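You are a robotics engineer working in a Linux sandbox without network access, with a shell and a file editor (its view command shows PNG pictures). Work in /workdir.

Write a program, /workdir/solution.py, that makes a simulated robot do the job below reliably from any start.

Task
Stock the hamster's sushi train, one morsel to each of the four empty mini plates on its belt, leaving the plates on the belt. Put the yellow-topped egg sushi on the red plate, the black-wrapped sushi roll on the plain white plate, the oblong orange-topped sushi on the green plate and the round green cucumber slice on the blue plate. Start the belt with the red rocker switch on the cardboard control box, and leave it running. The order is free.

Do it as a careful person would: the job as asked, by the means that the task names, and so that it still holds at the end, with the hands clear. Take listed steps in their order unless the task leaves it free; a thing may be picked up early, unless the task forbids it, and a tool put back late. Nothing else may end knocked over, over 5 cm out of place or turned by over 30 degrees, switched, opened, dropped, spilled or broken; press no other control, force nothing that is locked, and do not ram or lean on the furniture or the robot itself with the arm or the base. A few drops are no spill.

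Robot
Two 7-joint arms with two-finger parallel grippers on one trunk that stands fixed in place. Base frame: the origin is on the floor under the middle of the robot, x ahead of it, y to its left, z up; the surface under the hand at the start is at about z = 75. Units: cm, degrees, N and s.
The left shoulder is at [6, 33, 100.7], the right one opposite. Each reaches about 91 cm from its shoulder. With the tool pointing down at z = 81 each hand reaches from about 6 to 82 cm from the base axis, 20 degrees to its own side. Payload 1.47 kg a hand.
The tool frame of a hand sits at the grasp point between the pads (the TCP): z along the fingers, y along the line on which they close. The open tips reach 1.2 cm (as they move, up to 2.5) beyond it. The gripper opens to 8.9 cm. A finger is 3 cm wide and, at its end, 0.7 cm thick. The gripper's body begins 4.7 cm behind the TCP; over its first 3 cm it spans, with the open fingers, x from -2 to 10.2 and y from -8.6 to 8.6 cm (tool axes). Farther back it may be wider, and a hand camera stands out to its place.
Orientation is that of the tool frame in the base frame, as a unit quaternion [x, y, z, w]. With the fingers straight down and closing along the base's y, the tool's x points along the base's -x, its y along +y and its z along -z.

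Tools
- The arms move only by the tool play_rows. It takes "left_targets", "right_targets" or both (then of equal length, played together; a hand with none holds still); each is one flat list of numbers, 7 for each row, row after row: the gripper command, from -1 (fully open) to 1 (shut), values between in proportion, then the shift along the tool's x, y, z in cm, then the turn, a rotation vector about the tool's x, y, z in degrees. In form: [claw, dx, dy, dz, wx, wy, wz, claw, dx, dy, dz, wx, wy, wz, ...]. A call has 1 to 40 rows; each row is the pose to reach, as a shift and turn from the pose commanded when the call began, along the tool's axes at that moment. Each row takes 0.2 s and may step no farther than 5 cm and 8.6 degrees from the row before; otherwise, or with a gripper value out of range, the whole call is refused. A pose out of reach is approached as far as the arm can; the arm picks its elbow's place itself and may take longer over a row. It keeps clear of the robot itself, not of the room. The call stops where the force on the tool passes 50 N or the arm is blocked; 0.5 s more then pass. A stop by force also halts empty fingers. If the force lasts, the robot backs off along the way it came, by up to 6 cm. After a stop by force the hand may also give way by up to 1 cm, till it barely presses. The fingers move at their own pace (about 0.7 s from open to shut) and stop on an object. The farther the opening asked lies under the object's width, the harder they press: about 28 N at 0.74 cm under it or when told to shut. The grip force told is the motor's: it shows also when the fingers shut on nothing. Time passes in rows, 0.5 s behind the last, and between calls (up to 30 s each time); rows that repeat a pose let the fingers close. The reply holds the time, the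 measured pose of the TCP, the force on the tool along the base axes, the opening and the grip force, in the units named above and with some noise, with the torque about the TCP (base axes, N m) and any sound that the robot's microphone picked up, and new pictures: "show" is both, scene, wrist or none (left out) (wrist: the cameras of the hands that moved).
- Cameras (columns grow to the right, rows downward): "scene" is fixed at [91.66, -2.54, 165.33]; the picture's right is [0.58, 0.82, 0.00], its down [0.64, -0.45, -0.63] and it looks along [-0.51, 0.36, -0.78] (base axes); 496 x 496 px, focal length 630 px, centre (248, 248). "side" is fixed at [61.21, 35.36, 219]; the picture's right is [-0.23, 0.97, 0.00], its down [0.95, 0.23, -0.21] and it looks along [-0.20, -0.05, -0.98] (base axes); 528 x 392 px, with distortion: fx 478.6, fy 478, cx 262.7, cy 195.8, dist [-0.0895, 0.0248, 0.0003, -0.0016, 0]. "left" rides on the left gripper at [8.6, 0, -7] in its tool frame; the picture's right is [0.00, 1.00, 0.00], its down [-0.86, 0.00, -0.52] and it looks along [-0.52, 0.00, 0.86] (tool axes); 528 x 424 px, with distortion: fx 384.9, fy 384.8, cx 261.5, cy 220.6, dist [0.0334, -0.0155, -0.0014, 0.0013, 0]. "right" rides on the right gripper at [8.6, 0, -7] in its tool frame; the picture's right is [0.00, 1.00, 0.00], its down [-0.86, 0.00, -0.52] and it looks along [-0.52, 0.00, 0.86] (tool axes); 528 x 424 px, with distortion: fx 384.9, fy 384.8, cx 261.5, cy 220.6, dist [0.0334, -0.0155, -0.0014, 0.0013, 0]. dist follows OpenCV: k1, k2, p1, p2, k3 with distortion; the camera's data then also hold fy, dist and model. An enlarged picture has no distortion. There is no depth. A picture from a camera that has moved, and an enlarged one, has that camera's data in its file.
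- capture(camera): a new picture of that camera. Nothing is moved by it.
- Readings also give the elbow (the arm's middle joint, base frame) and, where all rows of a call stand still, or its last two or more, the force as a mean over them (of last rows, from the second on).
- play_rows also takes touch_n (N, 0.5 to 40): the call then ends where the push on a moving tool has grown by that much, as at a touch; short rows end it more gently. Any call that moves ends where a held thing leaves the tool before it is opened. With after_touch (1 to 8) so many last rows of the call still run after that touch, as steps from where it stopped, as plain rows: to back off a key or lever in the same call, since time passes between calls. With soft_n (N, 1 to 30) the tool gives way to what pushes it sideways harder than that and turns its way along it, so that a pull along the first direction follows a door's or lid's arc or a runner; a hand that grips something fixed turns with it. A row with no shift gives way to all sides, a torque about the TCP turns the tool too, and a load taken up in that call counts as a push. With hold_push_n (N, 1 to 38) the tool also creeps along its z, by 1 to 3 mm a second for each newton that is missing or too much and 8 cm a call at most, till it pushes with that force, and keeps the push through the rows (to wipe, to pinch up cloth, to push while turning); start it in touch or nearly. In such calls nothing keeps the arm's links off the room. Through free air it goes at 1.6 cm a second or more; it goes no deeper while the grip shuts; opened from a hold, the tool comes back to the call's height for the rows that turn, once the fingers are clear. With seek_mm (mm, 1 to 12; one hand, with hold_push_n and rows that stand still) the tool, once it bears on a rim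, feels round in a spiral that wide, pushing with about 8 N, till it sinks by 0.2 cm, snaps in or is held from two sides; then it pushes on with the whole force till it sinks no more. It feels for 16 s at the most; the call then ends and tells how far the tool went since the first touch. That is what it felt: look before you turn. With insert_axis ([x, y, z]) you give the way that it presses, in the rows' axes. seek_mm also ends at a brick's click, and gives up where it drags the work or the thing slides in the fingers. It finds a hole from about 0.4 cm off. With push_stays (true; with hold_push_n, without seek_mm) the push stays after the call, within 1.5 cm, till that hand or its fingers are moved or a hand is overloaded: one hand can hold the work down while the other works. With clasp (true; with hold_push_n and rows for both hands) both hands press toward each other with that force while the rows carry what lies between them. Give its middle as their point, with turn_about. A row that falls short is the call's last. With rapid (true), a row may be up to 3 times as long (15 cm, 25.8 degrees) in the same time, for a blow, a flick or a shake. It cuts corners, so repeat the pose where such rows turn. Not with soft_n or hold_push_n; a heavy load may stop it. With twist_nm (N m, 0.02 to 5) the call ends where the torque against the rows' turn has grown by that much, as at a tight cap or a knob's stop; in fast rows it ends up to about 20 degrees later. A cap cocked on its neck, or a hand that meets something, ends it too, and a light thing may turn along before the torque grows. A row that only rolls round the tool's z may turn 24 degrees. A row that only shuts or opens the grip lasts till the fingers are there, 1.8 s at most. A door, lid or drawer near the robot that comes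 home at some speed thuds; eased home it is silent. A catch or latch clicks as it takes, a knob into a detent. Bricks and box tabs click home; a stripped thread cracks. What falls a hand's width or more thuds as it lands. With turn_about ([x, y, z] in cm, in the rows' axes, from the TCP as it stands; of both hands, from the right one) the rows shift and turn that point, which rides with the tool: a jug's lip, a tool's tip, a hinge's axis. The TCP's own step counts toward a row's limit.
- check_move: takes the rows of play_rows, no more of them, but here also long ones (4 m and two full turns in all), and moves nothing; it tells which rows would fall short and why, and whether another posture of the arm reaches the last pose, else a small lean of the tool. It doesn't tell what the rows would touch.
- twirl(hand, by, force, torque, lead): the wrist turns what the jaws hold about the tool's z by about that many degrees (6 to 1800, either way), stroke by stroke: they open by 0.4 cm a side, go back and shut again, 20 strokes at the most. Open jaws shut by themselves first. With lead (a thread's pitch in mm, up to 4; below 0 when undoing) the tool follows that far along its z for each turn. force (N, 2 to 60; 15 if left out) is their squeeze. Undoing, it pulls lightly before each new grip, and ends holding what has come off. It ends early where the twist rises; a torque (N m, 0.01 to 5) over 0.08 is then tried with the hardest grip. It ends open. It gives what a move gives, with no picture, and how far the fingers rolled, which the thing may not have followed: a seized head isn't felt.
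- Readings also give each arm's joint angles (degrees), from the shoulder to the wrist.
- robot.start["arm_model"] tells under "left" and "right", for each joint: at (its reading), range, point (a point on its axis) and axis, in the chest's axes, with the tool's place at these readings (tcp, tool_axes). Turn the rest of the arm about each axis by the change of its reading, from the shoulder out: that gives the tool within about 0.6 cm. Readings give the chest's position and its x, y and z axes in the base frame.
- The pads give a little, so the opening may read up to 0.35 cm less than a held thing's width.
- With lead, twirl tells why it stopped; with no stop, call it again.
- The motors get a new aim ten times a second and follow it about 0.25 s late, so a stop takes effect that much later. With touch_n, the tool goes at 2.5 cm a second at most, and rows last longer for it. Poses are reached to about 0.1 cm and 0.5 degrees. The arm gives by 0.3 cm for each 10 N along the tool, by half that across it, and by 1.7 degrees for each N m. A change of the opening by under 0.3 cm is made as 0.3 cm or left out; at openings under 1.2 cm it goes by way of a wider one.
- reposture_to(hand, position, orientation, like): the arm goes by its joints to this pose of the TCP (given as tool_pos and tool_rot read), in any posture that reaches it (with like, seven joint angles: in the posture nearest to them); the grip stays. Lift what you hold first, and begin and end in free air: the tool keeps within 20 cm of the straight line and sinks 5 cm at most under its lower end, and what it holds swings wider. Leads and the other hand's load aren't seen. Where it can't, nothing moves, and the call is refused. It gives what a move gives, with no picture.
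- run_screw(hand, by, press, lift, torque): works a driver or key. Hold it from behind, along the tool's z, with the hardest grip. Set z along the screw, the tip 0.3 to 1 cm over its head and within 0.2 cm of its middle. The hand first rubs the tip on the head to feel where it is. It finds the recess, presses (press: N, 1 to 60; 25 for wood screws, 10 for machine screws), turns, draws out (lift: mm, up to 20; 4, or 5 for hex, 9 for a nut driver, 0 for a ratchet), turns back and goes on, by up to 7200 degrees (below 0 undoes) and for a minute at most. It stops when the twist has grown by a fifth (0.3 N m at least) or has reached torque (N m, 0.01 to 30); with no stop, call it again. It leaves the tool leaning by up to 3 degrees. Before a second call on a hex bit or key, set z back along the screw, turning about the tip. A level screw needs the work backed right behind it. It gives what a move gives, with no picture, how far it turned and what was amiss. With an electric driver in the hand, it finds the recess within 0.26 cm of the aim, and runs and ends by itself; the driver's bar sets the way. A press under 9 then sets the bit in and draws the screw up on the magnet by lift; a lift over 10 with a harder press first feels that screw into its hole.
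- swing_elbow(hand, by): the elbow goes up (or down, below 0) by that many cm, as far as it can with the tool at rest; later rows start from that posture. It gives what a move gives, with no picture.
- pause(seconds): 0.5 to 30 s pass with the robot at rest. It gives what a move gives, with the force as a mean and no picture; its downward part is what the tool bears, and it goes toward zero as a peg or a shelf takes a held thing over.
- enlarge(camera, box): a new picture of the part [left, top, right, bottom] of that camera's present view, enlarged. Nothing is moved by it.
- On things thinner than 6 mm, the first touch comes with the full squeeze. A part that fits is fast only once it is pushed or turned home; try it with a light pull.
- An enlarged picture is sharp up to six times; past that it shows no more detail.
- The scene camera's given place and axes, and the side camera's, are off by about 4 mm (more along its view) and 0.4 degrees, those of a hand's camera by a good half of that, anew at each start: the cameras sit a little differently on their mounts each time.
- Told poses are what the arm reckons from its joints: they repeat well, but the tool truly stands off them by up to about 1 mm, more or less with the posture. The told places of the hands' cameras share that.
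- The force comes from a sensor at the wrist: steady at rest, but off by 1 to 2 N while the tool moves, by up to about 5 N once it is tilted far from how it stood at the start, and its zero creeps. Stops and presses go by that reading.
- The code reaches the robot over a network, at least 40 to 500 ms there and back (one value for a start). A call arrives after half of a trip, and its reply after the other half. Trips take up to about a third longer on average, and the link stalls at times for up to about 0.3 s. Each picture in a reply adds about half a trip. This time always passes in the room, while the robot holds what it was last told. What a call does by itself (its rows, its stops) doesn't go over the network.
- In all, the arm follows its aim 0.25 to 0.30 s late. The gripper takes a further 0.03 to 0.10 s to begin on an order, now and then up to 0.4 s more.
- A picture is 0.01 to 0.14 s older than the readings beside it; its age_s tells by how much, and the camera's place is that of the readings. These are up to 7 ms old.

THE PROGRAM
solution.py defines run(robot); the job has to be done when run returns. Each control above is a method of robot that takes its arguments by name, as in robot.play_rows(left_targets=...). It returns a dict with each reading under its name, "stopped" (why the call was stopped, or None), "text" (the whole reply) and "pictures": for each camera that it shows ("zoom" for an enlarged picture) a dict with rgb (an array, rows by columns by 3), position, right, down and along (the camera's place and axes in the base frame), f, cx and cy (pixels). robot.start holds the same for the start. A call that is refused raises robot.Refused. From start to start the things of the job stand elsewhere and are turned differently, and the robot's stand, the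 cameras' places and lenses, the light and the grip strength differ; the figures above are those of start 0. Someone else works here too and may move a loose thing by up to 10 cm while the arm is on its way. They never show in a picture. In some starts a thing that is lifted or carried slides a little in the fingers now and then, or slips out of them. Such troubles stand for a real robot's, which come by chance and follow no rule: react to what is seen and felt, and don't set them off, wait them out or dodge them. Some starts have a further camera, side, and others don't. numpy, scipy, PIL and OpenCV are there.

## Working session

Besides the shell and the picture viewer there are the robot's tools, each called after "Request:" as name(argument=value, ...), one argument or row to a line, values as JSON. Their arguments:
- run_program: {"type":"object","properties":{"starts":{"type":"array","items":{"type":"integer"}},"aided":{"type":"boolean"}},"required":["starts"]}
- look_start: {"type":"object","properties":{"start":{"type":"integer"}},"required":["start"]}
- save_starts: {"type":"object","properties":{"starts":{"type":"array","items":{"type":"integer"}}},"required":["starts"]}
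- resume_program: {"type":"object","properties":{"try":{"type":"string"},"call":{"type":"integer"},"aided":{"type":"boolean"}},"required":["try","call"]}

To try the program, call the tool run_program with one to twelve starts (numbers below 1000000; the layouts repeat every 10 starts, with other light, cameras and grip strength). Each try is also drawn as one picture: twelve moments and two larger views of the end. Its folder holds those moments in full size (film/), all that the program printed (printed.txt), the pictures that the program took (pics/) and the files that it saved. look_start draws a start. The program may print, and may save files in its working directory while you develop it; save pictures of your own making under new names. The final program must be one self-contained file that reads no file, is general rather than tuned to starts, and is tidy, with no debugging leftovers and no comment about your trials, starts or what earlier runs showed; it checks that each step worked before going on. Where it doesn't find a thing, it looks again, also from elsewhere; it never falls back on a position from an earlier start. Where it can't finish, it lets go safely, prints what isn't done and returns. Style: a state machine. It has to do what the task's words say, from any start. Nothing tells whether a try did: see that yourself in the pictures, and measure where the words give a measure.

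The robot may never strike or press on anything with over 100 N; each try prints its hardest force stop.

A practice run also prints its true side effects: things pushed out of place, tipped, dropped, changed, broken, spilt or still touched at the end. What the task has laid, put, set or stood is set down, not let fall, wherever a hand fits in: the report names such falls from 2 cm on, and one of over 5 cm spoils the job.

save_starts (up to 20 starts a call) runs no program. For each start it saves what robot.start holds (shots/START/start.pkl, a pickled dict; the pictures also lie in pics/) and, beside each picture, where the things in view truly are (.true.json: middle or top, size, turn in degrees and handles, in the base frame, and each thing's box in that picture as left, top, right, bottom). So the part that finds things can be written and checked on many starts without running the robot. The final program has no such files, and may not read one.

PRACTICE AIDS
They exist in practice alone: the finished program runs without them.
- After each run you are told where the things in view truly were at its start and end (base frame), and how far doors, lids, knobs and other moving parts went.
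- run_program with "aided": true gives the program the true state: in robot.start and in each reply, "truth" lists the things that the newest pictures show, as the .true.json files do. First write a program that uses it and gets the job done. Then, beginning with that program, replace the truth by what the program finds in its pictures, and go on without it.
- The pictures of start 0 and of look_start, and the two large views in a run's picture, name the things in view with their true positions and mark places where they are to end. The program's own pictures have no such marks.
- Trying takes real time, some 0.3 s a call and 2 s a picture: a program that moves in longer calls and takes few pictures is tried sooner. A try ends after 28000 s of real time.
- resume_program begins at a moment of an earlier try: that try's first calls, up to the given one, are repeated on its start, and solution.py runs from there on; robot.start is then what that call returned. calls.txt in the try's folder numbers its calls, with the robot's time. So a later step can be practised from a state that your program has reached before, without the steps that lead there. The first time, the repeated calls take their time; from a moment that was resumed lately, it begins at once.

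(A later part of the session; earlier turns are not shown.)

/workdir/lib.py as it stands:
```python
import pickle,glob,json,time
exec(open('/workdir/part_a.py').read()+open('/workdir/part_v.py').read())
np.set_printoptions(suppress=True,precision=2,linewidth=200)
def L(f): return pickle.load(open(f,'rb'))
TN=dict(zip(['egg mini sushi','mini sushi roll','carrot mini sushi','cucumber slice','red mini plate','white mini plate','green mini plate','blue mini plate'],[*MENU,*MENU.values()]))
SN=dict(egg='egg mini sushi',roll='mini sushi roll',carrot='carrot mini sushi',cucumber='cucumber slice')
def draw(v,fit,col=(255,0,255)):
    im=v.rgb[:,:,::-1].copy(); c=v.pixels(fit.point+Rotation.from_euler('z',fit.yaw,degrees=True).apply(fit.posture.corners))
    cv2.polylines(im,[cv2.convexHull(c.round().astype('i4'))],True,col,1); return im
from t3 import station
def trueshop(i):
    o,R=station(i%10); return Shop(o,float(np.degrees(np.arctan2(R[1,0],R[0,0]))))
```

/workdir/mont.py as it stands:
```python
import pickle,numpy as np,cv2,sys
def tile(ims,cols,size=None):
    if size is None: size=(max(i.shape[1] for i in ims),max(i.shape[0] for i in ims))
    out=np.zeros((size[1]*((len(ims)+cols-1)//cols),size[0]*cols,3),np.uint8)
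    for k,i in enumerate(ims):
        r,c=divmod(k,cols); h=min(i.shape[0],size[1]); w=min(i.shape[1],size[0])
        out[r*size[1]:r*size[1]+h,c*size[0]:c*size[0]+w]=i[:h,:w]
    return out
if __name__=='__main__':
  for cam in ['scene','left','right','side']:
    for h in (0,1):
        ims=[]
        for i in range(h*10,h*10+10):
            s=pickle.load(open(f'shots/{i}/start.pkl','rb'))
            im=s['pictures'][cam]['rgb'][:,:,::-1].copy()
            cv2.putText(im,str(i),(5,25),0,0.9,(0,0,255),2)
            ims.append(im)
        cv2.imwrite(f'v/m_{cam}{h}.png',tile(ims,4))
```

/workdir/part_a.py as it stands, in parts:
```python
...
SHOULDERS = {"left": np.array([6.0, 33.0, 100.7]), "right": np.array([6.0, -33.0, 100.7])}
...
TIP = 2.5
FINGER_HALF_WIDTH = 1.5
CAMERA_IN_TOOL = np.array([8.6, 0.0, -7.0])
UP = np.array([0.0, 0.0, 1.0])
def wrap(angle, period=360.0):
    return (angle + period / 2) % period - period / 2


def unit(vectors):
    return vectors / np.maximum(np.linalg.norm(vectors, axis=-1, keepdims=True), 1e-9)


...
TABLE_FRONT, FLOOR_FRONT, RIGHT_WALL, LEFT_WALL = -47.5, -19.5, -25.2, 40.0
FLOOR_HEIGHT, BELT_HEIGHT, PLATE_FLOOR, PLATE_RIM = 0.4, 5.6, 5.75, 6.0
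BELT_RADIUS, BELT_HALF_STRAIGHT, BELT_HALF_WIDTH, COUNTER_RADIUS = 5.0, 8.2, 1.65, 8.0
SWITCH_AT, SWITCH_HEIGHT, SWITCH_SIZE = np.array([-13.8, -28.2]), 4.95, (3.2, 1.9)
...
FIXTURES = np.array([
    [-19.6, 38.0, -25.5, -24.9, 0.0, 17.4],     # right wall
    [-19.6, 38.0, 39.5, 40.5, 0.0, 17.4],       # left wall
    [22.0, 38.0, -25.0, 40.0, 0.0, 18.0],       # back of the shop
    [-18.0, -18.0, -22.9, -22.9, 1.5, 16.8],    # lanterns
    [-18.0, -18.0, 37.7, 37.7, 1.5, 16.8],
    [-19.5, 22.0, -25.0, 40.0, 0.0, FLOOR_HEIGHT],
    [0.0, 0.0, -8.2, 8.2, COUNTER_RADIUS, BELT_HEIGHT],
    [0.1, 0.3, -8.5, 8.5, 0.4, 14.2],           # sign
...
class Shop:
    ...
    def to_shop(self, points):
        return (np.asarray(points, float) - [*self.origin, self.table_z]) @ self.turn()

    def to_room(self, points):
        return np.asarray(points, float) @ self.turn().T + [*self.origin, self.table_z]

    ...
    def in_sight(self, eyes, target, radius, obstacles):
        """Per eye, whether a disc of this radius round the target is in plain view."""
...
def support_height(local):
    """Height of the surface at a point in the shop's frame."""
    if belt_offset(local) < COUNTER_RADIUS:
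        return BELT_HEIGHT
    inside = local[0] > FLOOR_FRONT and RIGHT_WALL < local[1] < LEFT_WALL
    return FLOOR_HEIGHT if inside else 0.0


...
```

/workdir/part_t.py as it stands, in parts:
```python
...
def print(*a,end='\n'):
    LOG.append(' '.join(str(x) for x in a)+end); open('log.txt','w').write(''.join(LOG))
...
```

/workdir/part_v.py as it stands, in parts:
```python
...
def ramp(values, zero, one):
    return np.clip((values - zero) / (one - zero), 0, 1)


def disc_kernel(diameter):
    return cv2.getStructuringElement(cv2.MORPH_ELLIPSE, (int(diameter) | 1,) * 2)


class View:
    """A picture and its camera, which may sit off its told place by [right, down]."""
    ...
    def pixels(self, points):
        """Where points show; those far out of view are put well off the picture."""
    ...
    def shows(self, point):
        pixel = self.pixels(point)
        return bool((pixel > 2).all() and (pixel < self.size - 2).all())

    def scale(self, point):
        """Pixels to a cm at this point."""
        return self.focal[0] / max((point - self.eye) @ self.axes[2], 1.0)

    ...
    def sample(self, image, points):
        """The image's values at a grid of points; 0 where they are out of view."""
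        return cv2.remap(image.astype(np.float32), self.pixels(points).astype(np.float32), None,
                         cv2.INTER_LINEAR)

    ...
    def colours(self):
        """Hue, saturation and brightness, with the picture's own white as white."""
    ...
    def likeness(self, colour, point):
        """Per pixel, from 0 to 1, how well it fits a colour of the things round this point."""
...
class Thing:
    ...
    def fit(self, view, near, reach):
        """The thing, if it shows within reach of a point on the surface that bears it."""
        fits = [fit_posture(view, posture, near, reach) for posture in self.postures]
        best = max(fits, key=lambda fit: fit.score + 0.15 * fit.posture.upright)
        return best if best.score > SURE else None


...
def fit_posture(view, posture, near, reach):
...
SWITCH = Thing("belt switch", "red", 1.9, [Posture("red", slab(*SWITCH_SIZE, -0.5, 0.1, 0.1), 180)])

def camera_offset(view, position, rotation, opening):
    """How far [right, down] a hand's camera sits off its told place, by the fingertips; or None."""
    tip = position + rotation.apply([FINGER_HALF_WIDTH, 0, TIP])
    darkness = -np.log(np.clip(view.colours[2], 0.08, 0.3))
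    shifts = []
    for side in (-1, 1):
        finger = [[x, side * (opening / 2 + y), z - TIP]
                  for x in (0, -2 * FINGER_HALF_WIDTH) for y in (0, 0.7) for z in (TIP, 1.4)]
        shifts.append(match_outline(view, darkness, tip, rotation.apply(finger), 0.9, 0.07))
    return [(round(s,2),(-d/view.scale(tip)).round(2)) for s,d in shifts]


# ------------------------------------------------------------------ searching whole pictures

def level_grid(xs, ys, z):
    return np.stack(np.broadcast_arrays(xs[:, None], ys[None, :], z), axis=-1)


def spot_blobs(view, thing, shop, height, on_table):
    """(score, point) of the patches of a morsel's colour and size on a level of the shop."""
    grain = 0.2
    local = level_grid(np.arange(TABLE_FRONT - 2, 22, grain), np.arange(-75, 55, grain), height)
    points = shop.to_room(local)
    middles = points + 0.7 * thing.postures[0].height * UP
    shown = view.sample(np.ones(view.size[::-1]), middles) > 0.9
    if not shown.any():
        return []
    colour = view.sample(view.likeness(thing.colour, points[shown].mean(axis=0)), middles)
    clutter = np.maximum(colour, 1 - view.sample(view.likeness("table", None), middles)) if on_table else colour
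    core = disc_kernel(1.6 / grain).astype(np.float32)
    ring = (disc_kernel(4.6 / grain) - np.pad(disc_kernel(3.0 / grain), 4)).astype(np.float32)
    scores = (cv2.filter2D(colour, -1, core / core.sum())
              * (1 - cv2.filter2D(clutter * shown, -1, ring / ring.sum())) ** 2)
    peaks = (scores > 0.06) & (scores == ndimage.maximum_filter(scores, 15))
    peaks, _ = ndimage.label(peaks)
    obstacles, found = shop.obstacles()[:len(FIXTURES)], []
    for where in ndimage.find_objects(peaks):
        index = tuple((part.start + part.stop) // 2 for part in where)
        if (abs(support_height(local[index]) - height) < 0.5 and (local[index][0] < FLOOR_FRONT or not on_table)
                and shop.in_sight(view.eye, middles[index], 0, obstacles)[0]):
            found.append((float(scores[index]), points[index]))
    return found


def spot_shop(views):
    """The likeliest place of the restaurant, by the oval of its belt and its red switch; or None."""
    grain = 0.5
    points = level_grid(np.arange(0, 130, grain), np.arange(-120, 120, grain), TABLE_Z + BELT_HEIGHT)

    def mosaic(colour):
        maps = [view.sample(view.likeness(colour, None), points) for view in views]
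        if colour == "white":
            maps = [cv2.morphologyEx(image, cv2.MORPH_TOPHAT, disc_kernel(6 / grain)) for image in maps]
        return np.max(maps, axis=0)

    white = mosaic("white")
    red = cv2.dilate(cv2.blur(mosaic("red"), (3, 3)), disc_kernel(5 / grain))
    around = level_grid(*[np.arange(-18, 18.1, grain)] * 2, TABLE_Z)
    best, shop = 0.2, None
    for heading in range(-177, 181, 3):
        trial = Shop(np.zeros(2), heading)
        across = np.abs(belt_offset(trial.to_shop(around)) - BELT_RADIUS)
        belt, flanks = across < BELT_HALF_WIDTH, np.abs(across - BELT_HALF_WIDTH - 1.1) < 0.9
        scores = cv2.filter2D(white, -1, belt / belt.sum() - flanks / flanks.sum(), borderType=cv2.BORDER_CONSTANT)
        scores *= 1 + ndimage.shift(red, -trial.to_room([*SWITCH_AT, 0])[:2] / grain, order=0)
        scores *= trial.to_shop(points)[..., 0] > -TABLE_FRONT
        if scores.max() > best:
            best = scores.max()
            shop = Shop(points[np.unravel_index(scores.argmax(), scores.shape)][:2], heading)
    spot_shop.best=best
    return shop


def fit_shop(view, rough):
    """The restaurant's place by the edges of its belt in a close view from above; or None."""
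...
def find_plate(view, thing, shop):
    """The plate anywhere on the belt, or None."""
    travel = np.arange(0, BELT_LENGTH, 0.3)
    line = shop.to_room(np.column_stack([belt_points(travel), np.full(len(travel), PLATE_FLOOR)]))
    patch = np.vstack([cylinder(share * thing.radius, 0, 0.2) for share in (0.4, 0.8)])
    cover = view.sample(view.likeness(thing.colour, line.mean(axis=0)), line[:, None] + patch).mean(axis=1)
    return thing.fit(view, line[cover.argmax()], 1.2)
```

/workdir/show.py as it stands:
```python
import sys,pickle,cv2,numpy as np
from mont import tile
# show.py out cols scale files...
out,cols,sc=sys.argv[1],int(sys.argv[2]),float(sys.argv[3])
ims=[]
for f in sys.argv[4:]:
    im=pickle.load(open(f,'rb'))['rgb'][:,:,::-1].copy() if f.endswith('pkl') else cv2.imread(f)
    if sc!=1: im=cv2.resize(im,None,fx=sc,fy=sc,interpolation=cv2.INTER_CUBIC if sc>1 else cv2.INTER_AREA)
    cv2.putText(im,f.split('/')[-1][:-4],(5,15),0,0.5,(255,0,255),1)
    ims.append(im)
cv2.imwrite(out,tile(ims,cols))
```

View /workdir/v/a.png

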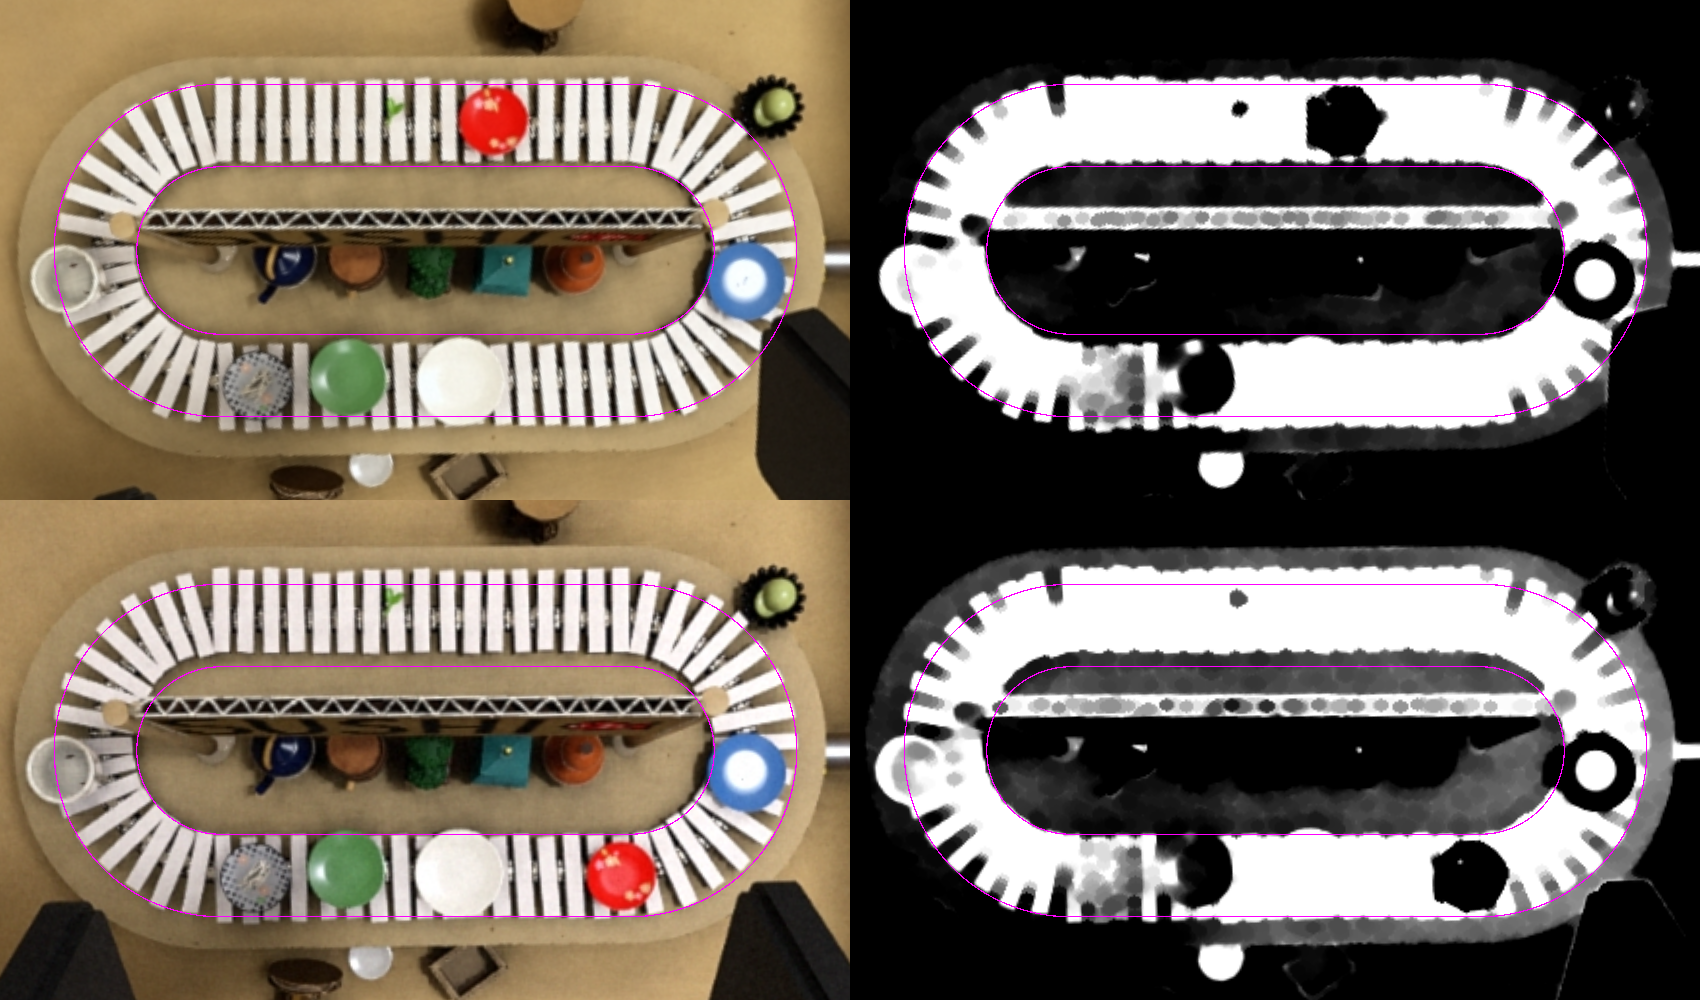

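```bash
cd /workdir; sed -i 's/COUNTER_RADIUS = 5.0, 8.2, 1.65, 8.0/COUNTER_RADIUS = 5.3, 7.7, 1.7, 8.2/; s/\[0.0, 0.0, -8.2, 8.2, COUNTER_RADIUS, BELT_HEIGHT\]/[0.0, 0.0, -BELT_HALF_STRAIGHT, BELT_HALF_STRAIGHT, COUNTER_RADIUS, BELT_HEIGHT]/' part_a.py
cat >> lib.py <<'E'
def handof(p):
    st=p['state']; h=min(SHOULDERS,key=lambda h:np.linalg.norm(np.array(st[h+'_tool_pos'])-p['position']))
    return h,np.array(st[h+'_tool_pos']),Rotation.from_quat(st[h+'_tool_rot']),st[h+'_opening']
E
cat > t8.py <<'E'
from lib import *
for i in (11,13,14,15,17,18):
    for f in sorted(glob.glob(f'runs/007_start{i}/*_look.pkl')+glob.glob(f'runs/007_start{i}/*_near.pkl')):
        p=L(f); h,pos,rot,op=handof(p); v=View(p)
        if 'look' in f and not v.shows(pos+rot.apply([1.5,0,1.4])): continue
        name=SN[f.split('_')[-2]]; t={t['name']:t for t in p['truth']}.get(name)
        if not t: continue
        P=np.array([*t['centre'][:2],75]); s=TN[name].fit(v,P,1)
        if not s: continue
        e=(P-s.point); d=unit(P-v.eye); e=e-d*(e@v.axes[2])/(d@v.axes[2])
        print(i,f[17:-4].ljust(18),h[0],op,'need',v.axes[:2]@e,camera_offset(v,pos,rot,op))
E
python3 t8.py | sed 's/array//g'
```

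```text
11 04_egg_look        l 2.88 need [-0.2 -0. ] [(0.22, ([-0. ,  0.8])), (0.19, ([-0.4,  0.7]))]
11 05_egg_near        l 2.88 need [-0.2  0.1] [(0.53, ([0.5, 0.8])), (0.62, ([-0.3,  0.8]))]
11 09_roll_look       l 3.2 need [-0.4  0. ] [(0.22, ([-0.3, -0.1])), (0.3, ([-0.3, -0.1]))]
11 10_roll_near       l 3.2 need [-0.4  0. ] [(0.75, ([0.1, 0.7])), (0.76, ([-0.4,  0.7]))]
11 14_carrot_look     l 2.92 need [-0.2  0.1] [(0.12, ([-0.1,  0.8])), (0.11, ([-0.3, -0. ]))]
11 15_carrot_near     l 2.96 need [-0.2  0.1] [(0.36, ([0.5, 0.7])), (0.45, ([-0.4,  0.7]))]
11 19_cucumber_look   l 3.69 need [-0.1 -0. ] [(0.24, ([0.1, 0.8])), (0.45, ([-0.5,  0.7]))]
11 20_cucumber_near   l 3.69 need [-0.1  0. ] [(0.66, ([0. , 0.8])), (0.52, ([0.1, 0.8]))]
13 04_egg_look        l 2.88 need [0.2 0.1] [(0.31, ([ 0.2, -0.1])), (0.33, ([ 0.1, -0.1]))]
13 05_egg_near        l 2.88 need [0.1 0.1] [(0.79, ([0.4, 0.8])), (0.79, ([-0.3,  0.8]))]
13 09_roll_look       r 3.23 need [0.1 0.1] [(0.22, ([0.2, 0.1])), (0.23, ([-0.1,  0.8]))]
13 10_roll_near       r 3.23 need [0.1 0.2] [(0.65, ([0.3, 0.6])), (0.68, ([-0.2,  0.6]))]
13 15_carrot_near     l 2.91 need [0.4 0.2] [(0.0, ([0., 0.])), (0.0, ([0., 0.]))]
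14 05_egg_near        l 2.88 need [0.  0.1] [(0.49, ([0.6, 0.7])), (0.29, ([-0.6,  0.7]))]
14 10_roll_near       l 3.23 need [0. 0.] [(0.6, ([0.4, 0.8])), (0.3, ([-0.3,  0.8]))]
14 14_carrot_look     l 2.88 need [0.1 0.1] [(0.22, ([0.3, 0.7])), (0.24, ([-0. , -0.1]))]
14 15_carrot_near     l 2.88 need [0.1 0.1] [(0.73, ([0.4, 0.8])), (0.74, ([-0.3,  0.8]))]
14 19_cucumber_look   l 3.72 need [0.1 0. ] [(0.15, ([ 0.1, -0.1])), (0.2, ([-0.6,  0.6]))]
14 20_cucumber_near   l 3.72 need [0. 0.] [(0.46, ([0.1, 0.6])), (0.44, ([-0. ,  0.7]))]
15 05_egg_near        l 2.88 need [0.1 0.3] [(0.21, ([0.6, 0.7])), (0.21, ([-0.5,  0.7]))]
15 09_roll_look       l 3.2 need [0.  0.2] [(0.24, ([0.9, 0.1])), (0.26, ([0. , 0.1]))]
15 10_roll_near       l 3.2 need [0.  0.2] [(0.69, ([0.3, 0.8])), (0.67, ([-0.2,  0.8]))]
15 14_carrot_look     l 2.95 need [0.2 0.1] [(0.19, ([0.3, 0.7])), (0.18, ([-0.9,  0.1]))]
15 15_carrot_near     l 2.95 need [0.2 0.1] [(0.67, ([0.5, 0.6])), (0.64, ([-0.3,  0.6]))]
15 19_cucumber_look   l 3.67 need [0.2 0. ] [(0.25, ([0.8, 0.4])), (0.28, ([-0.6,  0.6]))]
15 20_cucumber_near   l 3.67 need [0.2 0. ] [(0.5, ([-0. ,  0.6])), (0.49, ([0.1, 0.6]))]
17 04_egg_look        l 2.88 need [0.1 0.3] [(0.13, ([0.4, 0.4])), (0.14, ([0.1, 0.1]))]
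17 05_egg_near        l 2.88 need [0.2 0.2] [(0.5, ([0.5, 0.7])), (0.37, ([-0.4,  0.6]))]
17 09_roll_look       l 3.24 need [0.1 0.3] [(0.17, ([0.3, 0.1])), (0.15, ([0. , 0.1]))]
17 10_roll_near       l 3.24 need [0.1 0.2] [(0.52, ([0.4, 0.5])), (0.45, ([-0.2,  0.8]))]
17 14_carrot_look     l 2.88 need [0.1 0.3] [(0.16, ([0.3, 0.1])), (0.17, ([0. , 0.1]))]
17 15_carrot_near     l 2.88 need [0.1 0.3] [(0.5, ([0.5, 0.7])), (0.37, ([-0.4,  0.6]))]
17 20_cucumber_near   l 3.63 need [0.1 0.3] [(0.34, ([0.2, 0.8])), (0.35, ([-0.1,  0.8]))]
18 04_egg_look        l 2.87 need [ 0.  -0.1] [(0.18, ([ 0.1, -0.1])), (0.21, ([-0.1, -0.1]))]
18 05_egg_near        l 2.87 need [ 0.1 -0.1] [(0.47, ([0.5, 0.7])), (0.52, ([-0.3,  0.8]))]
18 09_roll_look       l 3.15 need [-0.1  0. ] [(0.11, ([ 0.1, -0.1])), (0.1, ([-0.1, -0.1]))]
18 10_roll_near       l 3.15 need [-0.  0.] [(0.46, ([0.3, 0.7])), (0.46, ([-0.3,  0.8]))]
18 14_carrot_look     l 2.87 need [-0.   0.1] [(0.09, ([0.1, 0.6])), (0.08, ([-0.1,  0.6]))]
18 15_carrot_near     l 2.87 need [-0.   0.1] [(0.44, ([0.4, 0.8])), (0.35, ([-0.6,  0.6]))]
18 19_cucumber_look   l 3.64 need [0.1 0. ] [(0.19, ([0.9, 0.2])), (0.28, ([-0.5,  0.7]))]
18 20_cucumber_near   l 3.64 need [0.1 0. ] [(0.54, ([0. , 0.8])), (0.57, ([0. , 0.8]))]
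```

```bash
cd /workdir; cat > t9.py <<'E'
from lib import *
from mont import tile
ims=[]
for f in ['11/05_egg','11/10_roll','14/20_cucumber','14/10_roll','17/15_carrot','18/10_roll']:
    p=L(f'runs/007_start{f}_near.pkl'); h,pos,rot,op=handof(p); v=View(p)
    z,y=np.meshgrid(np.arange(4,0.5,-.01),np.arange(-3.5,3.5,.01),indexing='ij'); X=pos+np.stack([0*z+1.5,y,z],-1)@rot.as_matrix().T
    a=(255*(v.sample(v.rgb[:,:,::-1],X)/255)**.6).astype('u1')
    for s in(-1,1):
        for yy in (op/2,op/2+.7): cv2.line(a,(int(350+100*s*yy),140),(int(350+100*s*yy),170),(255,0,255),1)
    cv2.line(a,(0,150),(700,150),(255,0,255),1); ims.append(a)
cv2.imwrite('v/a.png',tile(ims,2))
E
python3 t9.py
```

```text
(no output)
```

View /workdir/v/a.png

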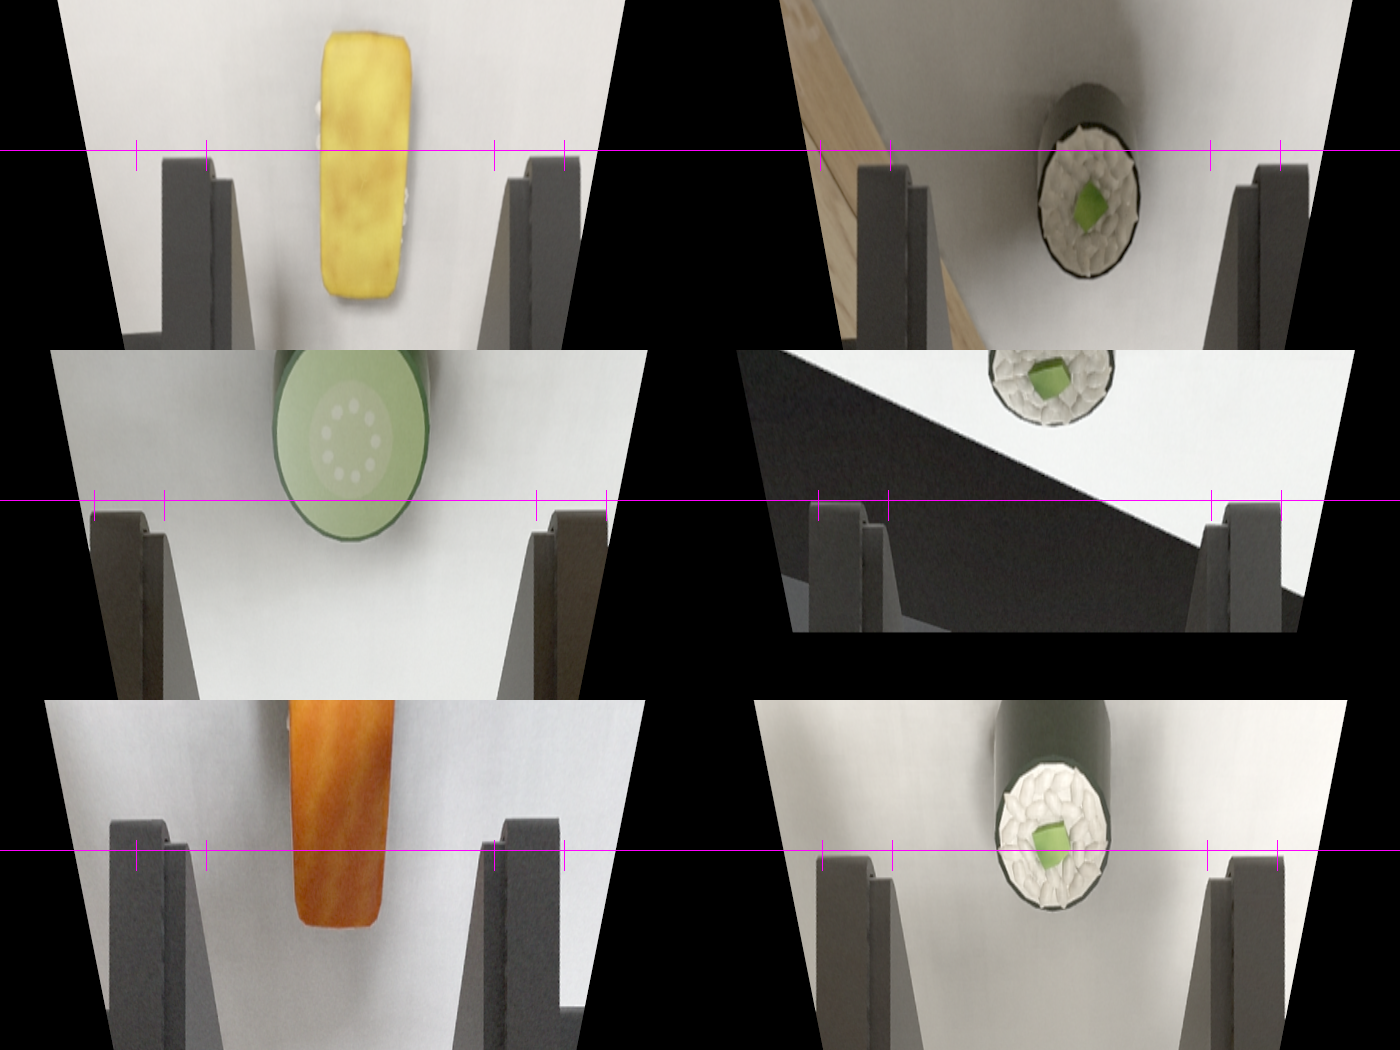

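```bash
cd /workdir; python3 - <<'E'
s=open('part_v.py').read()
a=s.index('def camera_offset'); b=s.index('# ------------------------------------------------------------------ searching whole')
s=s[:a]+'''def camera_offset(view, position, rotation, opening):
    """How far [right, down] a hand's camera sits off its told place, by the fingertips; or None."""
    steps = np.arange(-1.3, 1.3, 0.02)
    tip = TIP - FINGER_LINK + math.sqrt(FINGER_LINK ** 2 - (opening / 2 - 0.9) ** 2) - 0.03
    inward = np.r_[np.ones(20), np.zeros(21)] / 20
    edge = np.r_[-np.ones(4), 0, np.ones(4)] / 4
    offsets = []
    for side in (-1, 1):
        face = level_grid(tip + steps, side * (opening / 2 + FINGER_THICKNESS + steps), FINGER_HALF_WIDTH)
        face = position + face[..., ::-1] @ rotation.as_matrix().T
        light = np.log(view.sample(view.colours[2], face) + 0.05)
        corner = np.minimum(cv2.sepFilter2D(light, -1, inward, edge), cv2.sepFilter2D(light, -1, edge, inward))
        corner[np.abs(steps) > 0.9] = corner[:, np.abs(steps) > 0.9] = 0
        if corner.max() < 0.35:
            return None
        expected = face[len(steps) // 2, len(steps) // 2]
        seen = face[np.unravel_index(corner.argmax(), corner.shape)]
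        offsets.append((view.pixels(expected) - view.pixels(seen)) / view.scale(expected))
    agree = np.abs(offsets[0] - offsets[1]) < [0.5, 0.12]
    return np.mean(offsets, axis=0) if agree.all() else None


'''+s[b:]
open('part_v.py','w').write(s)
s=open('part_a.py').read()
s=s.replace("FINGER_HALF_WIDTH = 1.5\n","FINGER_HALF_WIDTH, FINGER_THICKNESS, FINGER_LINK = 1.5, 0.72, 5.5\n")
open('part_a.py','w').write(s)
E
cat > t8.py <<'E'
from lib import *
np.set_printoptions(suppress=True,precision=2,linewidth=200)
for i in (11,13,14,15,17,18):
    O={h:[] for h in SHOULDERS}; N={h:[] for h in SHOULDERS}; B={}; none=0
    for f in sorted(glob.glob(f'runs/007_start{i}/*.pkl')):
        if 'scene' in f or 'end' in f or 'lost' in f: continue
        p=L(f); h,pos,rot,op=handof(p); v=View(p); o=camera_offset(v,pos,rot,op)
        if o is not None: O[h].append(o)
        else: none+=1
        if 'belt' in f or 'table' in f: B[f[20:25]+h[0]]=o
        if 'look' in f or 'near' in f:
            name=SN[f.split('_')[-2]]; t={t['name']:t for t in p['truth']}.get(name)
            if not t: continue
            P=np.array([*t['centre'][:2],75]); s=TN[name].fit(v,P,1)
            if s: N[h].append((v.pixels(P)-v.pixels(s.point))/v.scale(P))
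    for h in O:
        if N[h] and O[h]: print(i,h,len(O[h]),none,'off',np.median(O[h],0),np.std(O[h],0),'need',np.median(N[h],0),np.std(N[h],0),B)
    p=L(f'runs/007_start{i}/02_belt.pkl'); h=handof(p)[0]; v=View(p,np.median(O[h],0)); T=trueshop(i); sh=spot_shop([v]); f=fit_shop(v,sh); TT={t['name']:t for t in p['truth']}
    print('   shop %.2f'%fit_shop.best,np.r_[T.to_shop([*f.origin,f.table_z]),wrap(f.heading-T.heading)],end=' ')
    f.table_z=75
    for n in list(TN)[4:]:
        r=find_plate(v,TN[n],f); print(n[:3],r and ('%.2f'%r.score,(r.point[:2]-TT[n]['centre'][:2])),end=' ')
    print()
E
python3 t8.py | sed 's/array//g'
```

```text
11 left 21 3 off [-0.24  0.01] [0.05 0.05] need [-0.2   0.03] [0.1  0.05] {'belt.l': ([-0.23,  0.01]), 'tablel': ([-0.24,  0.05])}
   shop 0.56 [ 0.14 -0.16  0.03  0.09] red ('0.70', ([0.06, 0.18])) whi ('0.58', ([0.08, 0.1 ])) gre ('0.61', ([0.09, 0.11])) blu ('0.67', ([0.  , 0.18])) 
13 left 6 4 off [0.08 0.04] [0.07 0.03] need [0.26 0.15] [0.1  0.05] {'belt.l': ([0.04, 0.11]), 'tablel': None}
13 right 5 4 off [0.08 0.18] [0.07 0.02] need [0.08 0.15] [0.02 0.01] {'belt.l': ([0.04, 0.11]), 'tablel': None}
   shop 0.60 [ 0.12 -0.02  0.04 -0.12] red ('0.69', ([0.19, 0.03])) whi ('0.73', ([0.2 , 0.08])) gre ('0.63', ([0.22, 0.04])) blu ('0.74', ([0.13, 0.19])) 
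14 left 15 9 off [0.02 0.01] [0.04 0.06] need [0.05 0.06] [0.02 0.04] {'belt.l': ([ 0.04, -0.1 ]), 'tablel': ([0.  , 0.01])}
   shop 0.56 [-0.11  0.02  0.25  0.26] red ('0.61', ([-0.12,  0.1 ])) whi ('0.54', ([-0.04,  0.03])) gre ('0.61', ([-0.03,  0.09])) blu ('0.65', ([-0.04,  0.11])) 
15 left 21 3 off [0.08 0.13] [0.04 0.06] need [0.15 0.16] [0.06 0.09] {'belt.l': ([0.13, 0.11]), 'tablel': ([0.09, 0.19])}
   shop 0.54 [0.11 0.14 0.01 0.31] red ('0.64', ([0.22, 0.34])) whi ('0.67', ([0.19, 0.12])) gre ('0.72', ([0.18, 0.15])) blu ('0.72', ([0.17, 0.35])) 
17 left 20 4 off [0.15 0.21] [0.03 0.02] need [0.13 0.28] [0.01 0.03] {'belt.l': ([0.15, 0.18]), 'tablel': None}
   shop 0.45 [ 0.02 -0.08  0.52  0.11] red ('0.56', ([0.09, 0.01])) whi ('0.56', ([0.09, 0.05])) gre ('0.56', ([0.13, 0.03])) blu ('0.53', ([ 0.08, -0.03])) 
18 left 21 3 off [ 0.01 -0.05] [0.04 0.05] need [-0.01  0.04] [0.07 0.06] {'belt.l': ([ 0.03, -0.11]), 'tablel': ([ 0.01, -0.05])}
   shop 0.60 [ 0.07 -0.02  0.45  0.17] red ('0.62', ([0.1 , 0.02])) whi ('0.55', ([0.02, 0.02])) gre ('0.54', ([0.02, 0.14])) blu ('0.62', ([0.12, 0.1 ])) 
```

```bash
cd /workdir; sed -i 's/(opening \/ 2 - 0.9) \*\* 2) - 0.03/(opening \/ 2 - 0.9) ** 2)/' part_v.py
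cat > t10.py <<'E'
from lib import *
import collections
R=collections.defaultdict(list)
def test(tag,p,truth,T):
    v=View(p); TT={t['name']:t for t in truth}; out=[]
    for m,name in SN.items():
        c=sorted(spot_blobs(v,TN[name],T,0,True),key=lambda c:-c[0])
        if name in TT:
            d=[np.linalg.norm(q[:2]-TT[name]['centre'][:2]) for _,q in c]; k=[i for i,x in enumerate(d) if x<2]
            R[m].append(c[k[0]][0] if k else 0)
            if not k or k[0]>0: out.append(f'{m} rank {k[:1]} '+str([(round(s,2),T.to_shop(q)[:2].round()) for s,q in c[:3]])+' true '+str(T.to_shop(TT[name]['centre'])[:2].round()))
            R[m+'_f']+=[s for (s,q),x in zip(c,d) if x>=2]
        else: R[m+'_f']+=[s for s,q in c]
    if out: print(tag,*out)
t0=time.time()
for i in range(20):
    s=L(f'shots/{i}/start.pkl')
    for c in ('scene','side'): test(f'{i}{c}',s['pictures'][c],json.load(open(f'shots/{i}/pics/000_{c}.true.json'))['things'],trueshop(i))
for i in (11,13,14,15,17,18):
    for n in ('01_scene','03_table'):
        p=L(f'runs/007_start{i}/{n}.pkl'); test(f'{i}{n}',p,p['truth'],trueshop(i))
for k in R: print(k,len(R[k]),np.percentile(R[k] or [0],[0,10,30,50,90,100]))
print(time.time()-t0)
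for m,name in zip(SN,list(TN)[4:]):
    out=[]
    for f in sorted(glob.glob(f'runs/007*/*_{m}_plate.pkl')):
        p=L(f); t={t['name']:t for t in p['truth']}.get(name); h,pos,rot,op=handof(p); o=camera_offset(View(p),pos,rot,op); v=View(p,o if o is not None else (0,0))
        if not t: continue
        P=np.array([*t['centre'][:2],75+PLATE_FLOOR]); s=fit_posture(v,TN[name].postures[0],P+[.4,.4,0],1.5); out.append('%s %.2f %s'%(f[14:16],s.score,(s.point-P)[:2]))
    print(name,*out)
for f in sorted(glob.glob(f'runs/007*/*_switch*.pkl')):
    p=L(f); t={t['name']:t for t in p['truth']}['belt switch']; h,pos,rot,op=handof(p); o=camera_offset(View(p),pos,rot,op); v=View(p,o if o is not None else (0,0)); T=trueshop(int(f[14:16]))
    P=np.array([*t['centre'][:2],75+SWITCH_HEIGHT]); s=fit_posture(v,SWITCH.postures[0],P+[.4,.4,0],1.5); print(f[14:],'%.2f'%s.score,T.to_shop(s.point)[:2]-SWITCH_AT,wrap(s.yaw-T.heading,180),o)
E
python3 t10.py | sed 's/array//g'
```

```text
0scene roll rank [9] [(0.55, ([-46., -50.])), (0.48, ([-44., -36.])), (0.42, ([-50., -29.]))] true [-37.  -3.]
0side roll rank [] [(0.64, ([-37., -58.])), (0.56, ([-43.,  19.])), (0.48, ([-23., -56.]))] true [-37.  -3.]
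1side roll rank [] [(0.68, ([-40.,  40.])), (0.35, ([-36.,  25.])), (0.26, ([-25.,  24.]))] true [-46.   4.]
2scene roll rank [3] [(0.66, ([-50., -60.])), (0.46, ([-50., -56.])), (0.45, ([-50., -51.]))] true [-42.  -5.]
2side roll rank [] [(0.59, ([-31.,  16.])), (0.43, ([-21., -44.])), (0.39, ([-28.,   5.]))] true [-42.  -5.]
3scene roll rank [] [(0.64, ([-33.,  12.])), (0.48, ([-28.,  44.])), (0.32, ([-20.,  29.]))] true [-32.  14.]
3side roll rank [] [(0.82, ([-37., -31.])), (0.64, ([-30.,  44.])), (0.54, ([-37.,  -7.]))] true [-32.  14.] cucumber rank [] [] true [-45. -15.]
4scene roll rank [2] [(0.54, ([-45., -37.])), (0.52, ([-45., -52.])), (0.42, ([-43.,  -9.]))] true [-45.  -8.]
4side roll rank [] [(0.69, ([-24., -57.])), (0.47, ([-21., -46.])), (0.29, ([-33., -56.]))] true [-45.  -8.]
5side roll rank [] [(0.68, ([-30., -61.])), (0.63, ([-25., -51.])), (0.53, ([-38.,  20.]))] true [-43. -15.]
6side roll rank [] [(0.63, ([-42., -52.])), (0.6, ([-40.,  20.])), (0.55, ([-37., -46.]))] true [-40. -22.]
7scene roll rank [] [(0.86, ([-35.,  20.])), (0.69, ([-26., -51.])), (0.66, ([-35.,  -1.]))] true [-36. -20.]
7side roll rank [4] [(0.57, ([-44., -44.])), (0.53, ([-44., -29.])), (0.49, ([-48., -41.]))] true [-36. -20.]
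8side roll rank [4] [(0.84, ([-45., -28.])), (0.27, ([-20.,  20.])), (0.22, ([-20.,  38.]))] true [-28. -10.]
9scene roll rank [6] [(0.47, ([-38., -37.])), (0.47, ([-32., -36.])), (0.42, ([-33., -51.]))] true [-41.   6.]
9side roll rank [] [(0.71, ([-37.,  16.])), (0.61, ([-29.,  25.])), (0.56, ([-28.,  28.]))] true [-41.   6.] cucumber rank [] [] true [-28. -43.]
10scene roll rank [1] [(0.51, ([-50., -63.])), (0.36, ([-37.,  -3.])), (0.32, ([-50.,  -7.]))] true [-37.  -3.]
10side roll rank [] [(0.61, ([-35.,  27.])), (0.59, ([-35., -45.])), (0.42, ([-26., -32.]))] true [-37.  -3.]
11side roll rank [10] [(0.37, ([-28.,  49.])), (0.28, ([-30.,  44.])), (0.28, ([-27.,  20.]))] true [-46.   4.] cucumber rank [] [] true [-38. -36.]
12side roll rank [] [(0.6, ([-21., -38.])), (0.5, ([-26., -38.])), (0.46, ([-23., -31.]))] true [-42.  -5.]
13scene roll rank [3] [(0.52, ([-43., -34.])), (0.51, ([-45., -20.])), (0.33, ([-47., -36.]))] true [-32.  14.]
13side roll rank [10] [(0.56, ([-40.,  36.])), (0.37, ([-33.,  50.])), (0.35, ([-32.,  42.]))] true [-32.  14.]
14scene roll rank [2] [(0.66, ([-50., -49.])), (0.34, ([-47., -42.])), (0.24, ([-46.,  -9.]))] true [-45.  -8.]
14side roll rank [] [(0.44, ([-20., -50.])), (0.41, ([-23., -65.])), (0.35, ([-20., -64.]))] true [-45.  -8.]
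15scene roll rank [1] [(0.41, ([-48., -52.])), (0.37, ([-42., -16.])), (0.14, ([-48., -48.]))] true [-43. -15.]
15side roll rank [] [(0.67, ([-33., -60.])), (0.66, ([-40., -52.])), (0.5, ([-47., -64.]))] true [-43. -15.]
16side roll rank [] [(0.66, ([-35., -46.])), (0.65, ([-31.,   8.])), (0.58, ([-37.,  19.]))] true [-40. -22.] cucumber rank [] [] true [-23. -42.]
17scene roll rank [2] [(0.34, ([-50., -38.])), (0.32, ([-50., -35.])), (0.29, ([-36., -21.]))] true [-36. -20.]
17side roll rank [] [(0.76, ([-22., -51.])), (0.68, ([-34., -54.])), (0.47, ([-35.,   8.]))] true [-36. -20.]
18scene roll rank [1] [(0.64, ([-43.,  32.])), (0.56, ([-27., -10.])), (0.21, ([-44., -23.]))] true [-28. -10.]
18side roll rank [] [(0.61, ([-28.,   8.])), (0.51, ([-38.,  -1.])), (0.39, ([-28.,  12.]))] true [-28. -10.]
19scene roll rank [18] [(0.71, ([-21., -39.])), (0.59, ([-29.,  26.])), (0.5, ([-26., -39.]))] true [-41.   6.] cucumber rank [] [] true [-28. -43.]
19side roll rank [] [(0.8, ([-37., -55.])), (0.49, ([-34., -37.])), (0.48, ([-37., -38.]))] true [-41.   6.]
1103_table egg rank [] [(0.11, ([-20.,   7.]))] true [-25. -21.] roll rank [1] [(0.2, ([-43.,  21.])), (0.16, ([-45.,   4.])), (0.14, ([-20.,  11.]))] true [-46.   4.] cucumber rank [] [(0.07, ([-45.,   4.]))] true [-38. -36.]
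1401_scene roll rank [1] [(0.66, ([-50., -49.])), (0.23, ([-46.,  -9.]))] true [-45.  -8.]
1403_table cucumber rank [] [(0.08, ([-45.,  -8.]))] true [-24.  -5.]
1503_table roll rank [1] [(0.36, ([-48., -14.])), (0.24, ([-43., -14.])), (0.19, ([-41., -22.]))] true [-43. -15.]
1701_scene roll rank [4] [(0.36, ([-50., -38.])), (0.34, ([-50., -35.])), (0.33, ([-50., -32.]))] true [-36. -20.]
1703_table egg rank [] [] true [-31. -38.]
1803_table egg rank [] [] true [-24.  -6.] roll rank [] [(0.21, ([-50.,  -3.])), (0.2, ([-20.,  11.])), (0.17, ([-44.,  22.]))] true [-28. -10.]
egg 52 [0.  0.5 0.7 0.8 0.9 0.9]
egg_f 25 [0.1 0.1 0.1 0.1 0.1 0.1]
roll 52 [0.  0.  0.  0.2 0.5 0.7]
roll_f 397 [0.1 0.1 0.2 0.2 0.6 0.9]
carrot 52 [0.1 0.5 0.7 0.7 0.8 0.8]
carrot_f 11 [0.1 0.1 0.1 0.1 0.2 0.2]
cucumber 52 [0.  0.  0.9 1.  1.  1. ]
cucumber_f 7 [0.1 0.1 0.1 0.1 0.3 0.6]
18.777424812316895
red mini plate 11 0.84 [0.  0.1] 13 0.80 [0.1 0. ] 14 0.00 [0.4 0.4] 15 0.87 [-0. -0.] 17 0.74 [0.1 0. ] 18 0.72 [0.2 0. ]
white mini plate 11 0.72 [0. 0.] 13 0.76 [0.  0.1] 14 0.90 [-0.2  0.2] 15 0.74 [ 0.1 -0. ] 17 0.67 [0.1 0.1] 18 0.62 [ 0.1 -0. ]
green mini plate 11 0.77 [-0.  0.] 14 0.76 [0. 0.] 15 0.84 [0.1 0.1] 17 0.69 [0.1 0.1] 18 0.67 [0. 0.]
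blue mini plate 11 0.87 [ 0.4 -0.1] 14 0.86 [0.  0.1] 15 0.90 [ 0.2 -0.1] 17 0.78 [-0.1 -0.2] 18 0.77 [0.1 0.1]
11/24_switch.pkl 0.58 [ 0.1 -0.1] 5.0 [-0.3 -0. ]
11/25_switched.pkl 0.54 [-0.2 -0.4] -5.0 None
14/24_switch.pkl 0.63 [0.  0.1] 5.0 [-0.1 -0.1]
14/25_switched.pkl 0.62 [-0. -0.] -5.0 None
15/24_switch.pkl 0.58 [ 0. -0.] 7.5 [0.  0.1]
15/25_switched.pkl 0.57 [0. 0.] -5.0 [-0.   0.1]
17/24_switch.pkl 0.69 [0.2 0. ] 5.0 None
17/25_switched.pkl 0.62 [ 0.1 -0. ] -5.0 [0.1 0.1]
18/24_switch.pkl 0.65 [ 0.  -0.1] 5.0 [-0.  -0.1]
18/25_switched.pkl 0.63 [ 0.2 -0.1] -7.5 [-0.  -0.1]
```

```bash
cd /workdir; python3 - <<'E'
s=open('part_v.py').read()
a=s.index('def spot_blobs'); b=s.index('def spot_shop')
s=s[:a]+'''def spot_morsel(view, morsel, shop, height):
    """(score, point) of the lone patches of a morsel's colour and size on a level of the shop."""
    grain = 0.2
    local = level_grid(np.arange(TABLE_FRONT - 6, 24, grain), np.arange(-80, 60, grain), height)
    middles = shop.to_room(local) + 0.7 * morsel.postures[0].height * UP
    shown = view.sample(np.ones(view.size[::-1]), middles) > 0.9
    if not shown.any():
        return []
    colour = view.sample(view.likeness(morsel.colour, middles[shown].mean(axis=0)), middles)
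    colour = cv2.morphologyEx(colour, cv2.MORPH_CLOSE, disc_kernel(0.9 / grain))
    not_table = 1 - view.sample(view.likeness("table", None), middles)
    not_table = cv2.blur(not_table * shown * (local[..., 0] > TABLE_FRONT + 1), (27, 27))
    patches, _ = ndimage.label(colour > 0.3)
    found = []
    for label, where in enumerate(ndimage.find_objects(patches), 1):
        index = tuple((part.start + part.stop) // 2 for part in where)
        area = colour[where][patches[where] == label].sum() * grain ** 2
        if (area > 0.3 and max(patches[where].shape) * grain < 4 and local[index][0] > TABLE_FRONT - 1
                and abs(support_height(local[index]) - height) < 0.5
                and shop.in_sight(view.eye, middles[index], 0, FIXTURES)[0]):
            score = min(area / morsel.radius ** 2, 1) * ramp(not_table[index], 0.7, 0.12).clip(0.2)
            found.append((float(score), shop.to_room([*local[index][:2], support_height(local[index])])))
    return found


'''+s[b:]
open('part_v.py','w').write(s)
E
sed -i 's/spot_blobs(v,TN\[name\],T,0,True)/spot_morsel(v,TN[name],T,0)/; /^for m,name in zip(SN/,$d' t10.py; sed -i 's/if not k or k\[0\]>0: out/if (not k and "side" not in tag) or k and k[0]>0: out/' t10.py; python3 t10.py | sed 's/array//g'; python3 show.py v/a.png 4 0.8 runs/007_start{11,14}/*switch*.pkl
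```

```text
3scene roll rank [] [(1.0, ([-46., -17.])), (1.0, ([-33.,  12.])), (0.71, ([-12.,  24.]))] true [-32.  14.]
7scene roll rank [] [(1.0, ([-45.,  14.])), (0.96, ([-35.,  19.])), (0.87, ([-17., -66.]))] true [-36. -20.]
9scene roll rank [2] [(1.0, ([-33., -51.])), (1.0, ([-12.,  24.])), (0.96, ([-40.,   5.]))] true [-41.   6.]
10side cucumber rank [2] [(1.0, ([-11.,  25.])), (0.96, ([-11.,  31.])), (0.69, ([-43., -45.]))] true [-43. -45.]
11scene roll rank [1] [(1.0, ([-48., -48.])), (1.0, ([-45.,   3.])), (1.0, ([-37., -36.]))] true [-46.   4.]
13scene roll rank [1] [(1.0, ([-11.,  31.])), (0.99, ([-31.,  14.])), (0.7, ([-11.,  25.]))] true [-32.  14.]
14scene roll rank [2] [(0.95, ([-13.,  25.])), (0.94, ([-12.,  31.])), (0.93, ([-46.,  -9.]))] true [-45.  -8.]
19scene roll rank [] [(1.0, ([-11.,  24.])), (0.81, ([-11.,  31.])), (0.76, ([-20.,  31.]))] true [-41.   6.] cucumber rank [] [(1.0, ([-11.,  25.])), (0.87, ([-11.,  31.])), (0.13, ([23., -7.]))] true [-28. -43.]
1101_scene roll rank [1] [(1.0, ([-48., -48.])), (1.0, ([-45.,   3.])), (1.0, ([-37., -36.]))] true [-46.   4.]
1103_table egg rank [] [(0.3, ([-20.,   8.]))] true [-25. -21.] cucumber rank [] [] true [-38. -36.]
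1301_scene roll rank [1] [(1.0, ([-11.,  31.])), (0.98, ([-31.,  14.])), (0.78, ([-11.,  25.]))] true [-32.  14.]
1401_scene roll rank [1] [(1.0, ([-13.,  25.])), (0.91, ([-46.,  -9.])), (0.87, ([-12.,  31.]))] true [-45.  -8.]
1403_table roll rank [2] [(1.0, ([-48., -14.])), (0.81, ([-26., -22.])), (0.72, ([-44.,  -8.]))] true [-45.  -8.] cucumber rank [] [] true [-24.  -5.]
1703_table egg rank [] [] true [-31. -38.] roll rank [1] [(1.0, ([-48., -10.])), (1.0, ([-36., -19.]))] true [-36. -20.]
1803_table egg rank [] [(0.32, ([-19.,   9.]))] true [-24.  -6.] roll rank [] [(1.0, ([-48.,   1.])), (1.0, ([-19.,  10.])), (0.71, ([-43., -22.]))] true [-28. -10.]
egg 52 [0. 1. 1. 1. 1. 1.]
egg_f 59 [0.  0.1 0.2 0.2 0.2 0.5]
roll 52 [0.  0.  0.  0.9 1.  1. ]
roll_f 244 [0.1 0.2 0.2 0.2 1.  1. ]
carrot 52 [0.3 0.8 1.  1.  1.  1. ]
carrot_f 77 [0.  0.1 0.1 0.1 0.2 0.3]
cucumber 52 [0. 0. 1. 1. 1. 1.]
cucumber_f 52 [0.1 0.2 0.2 0.4 1.  1. ]
18.958709716796875
```

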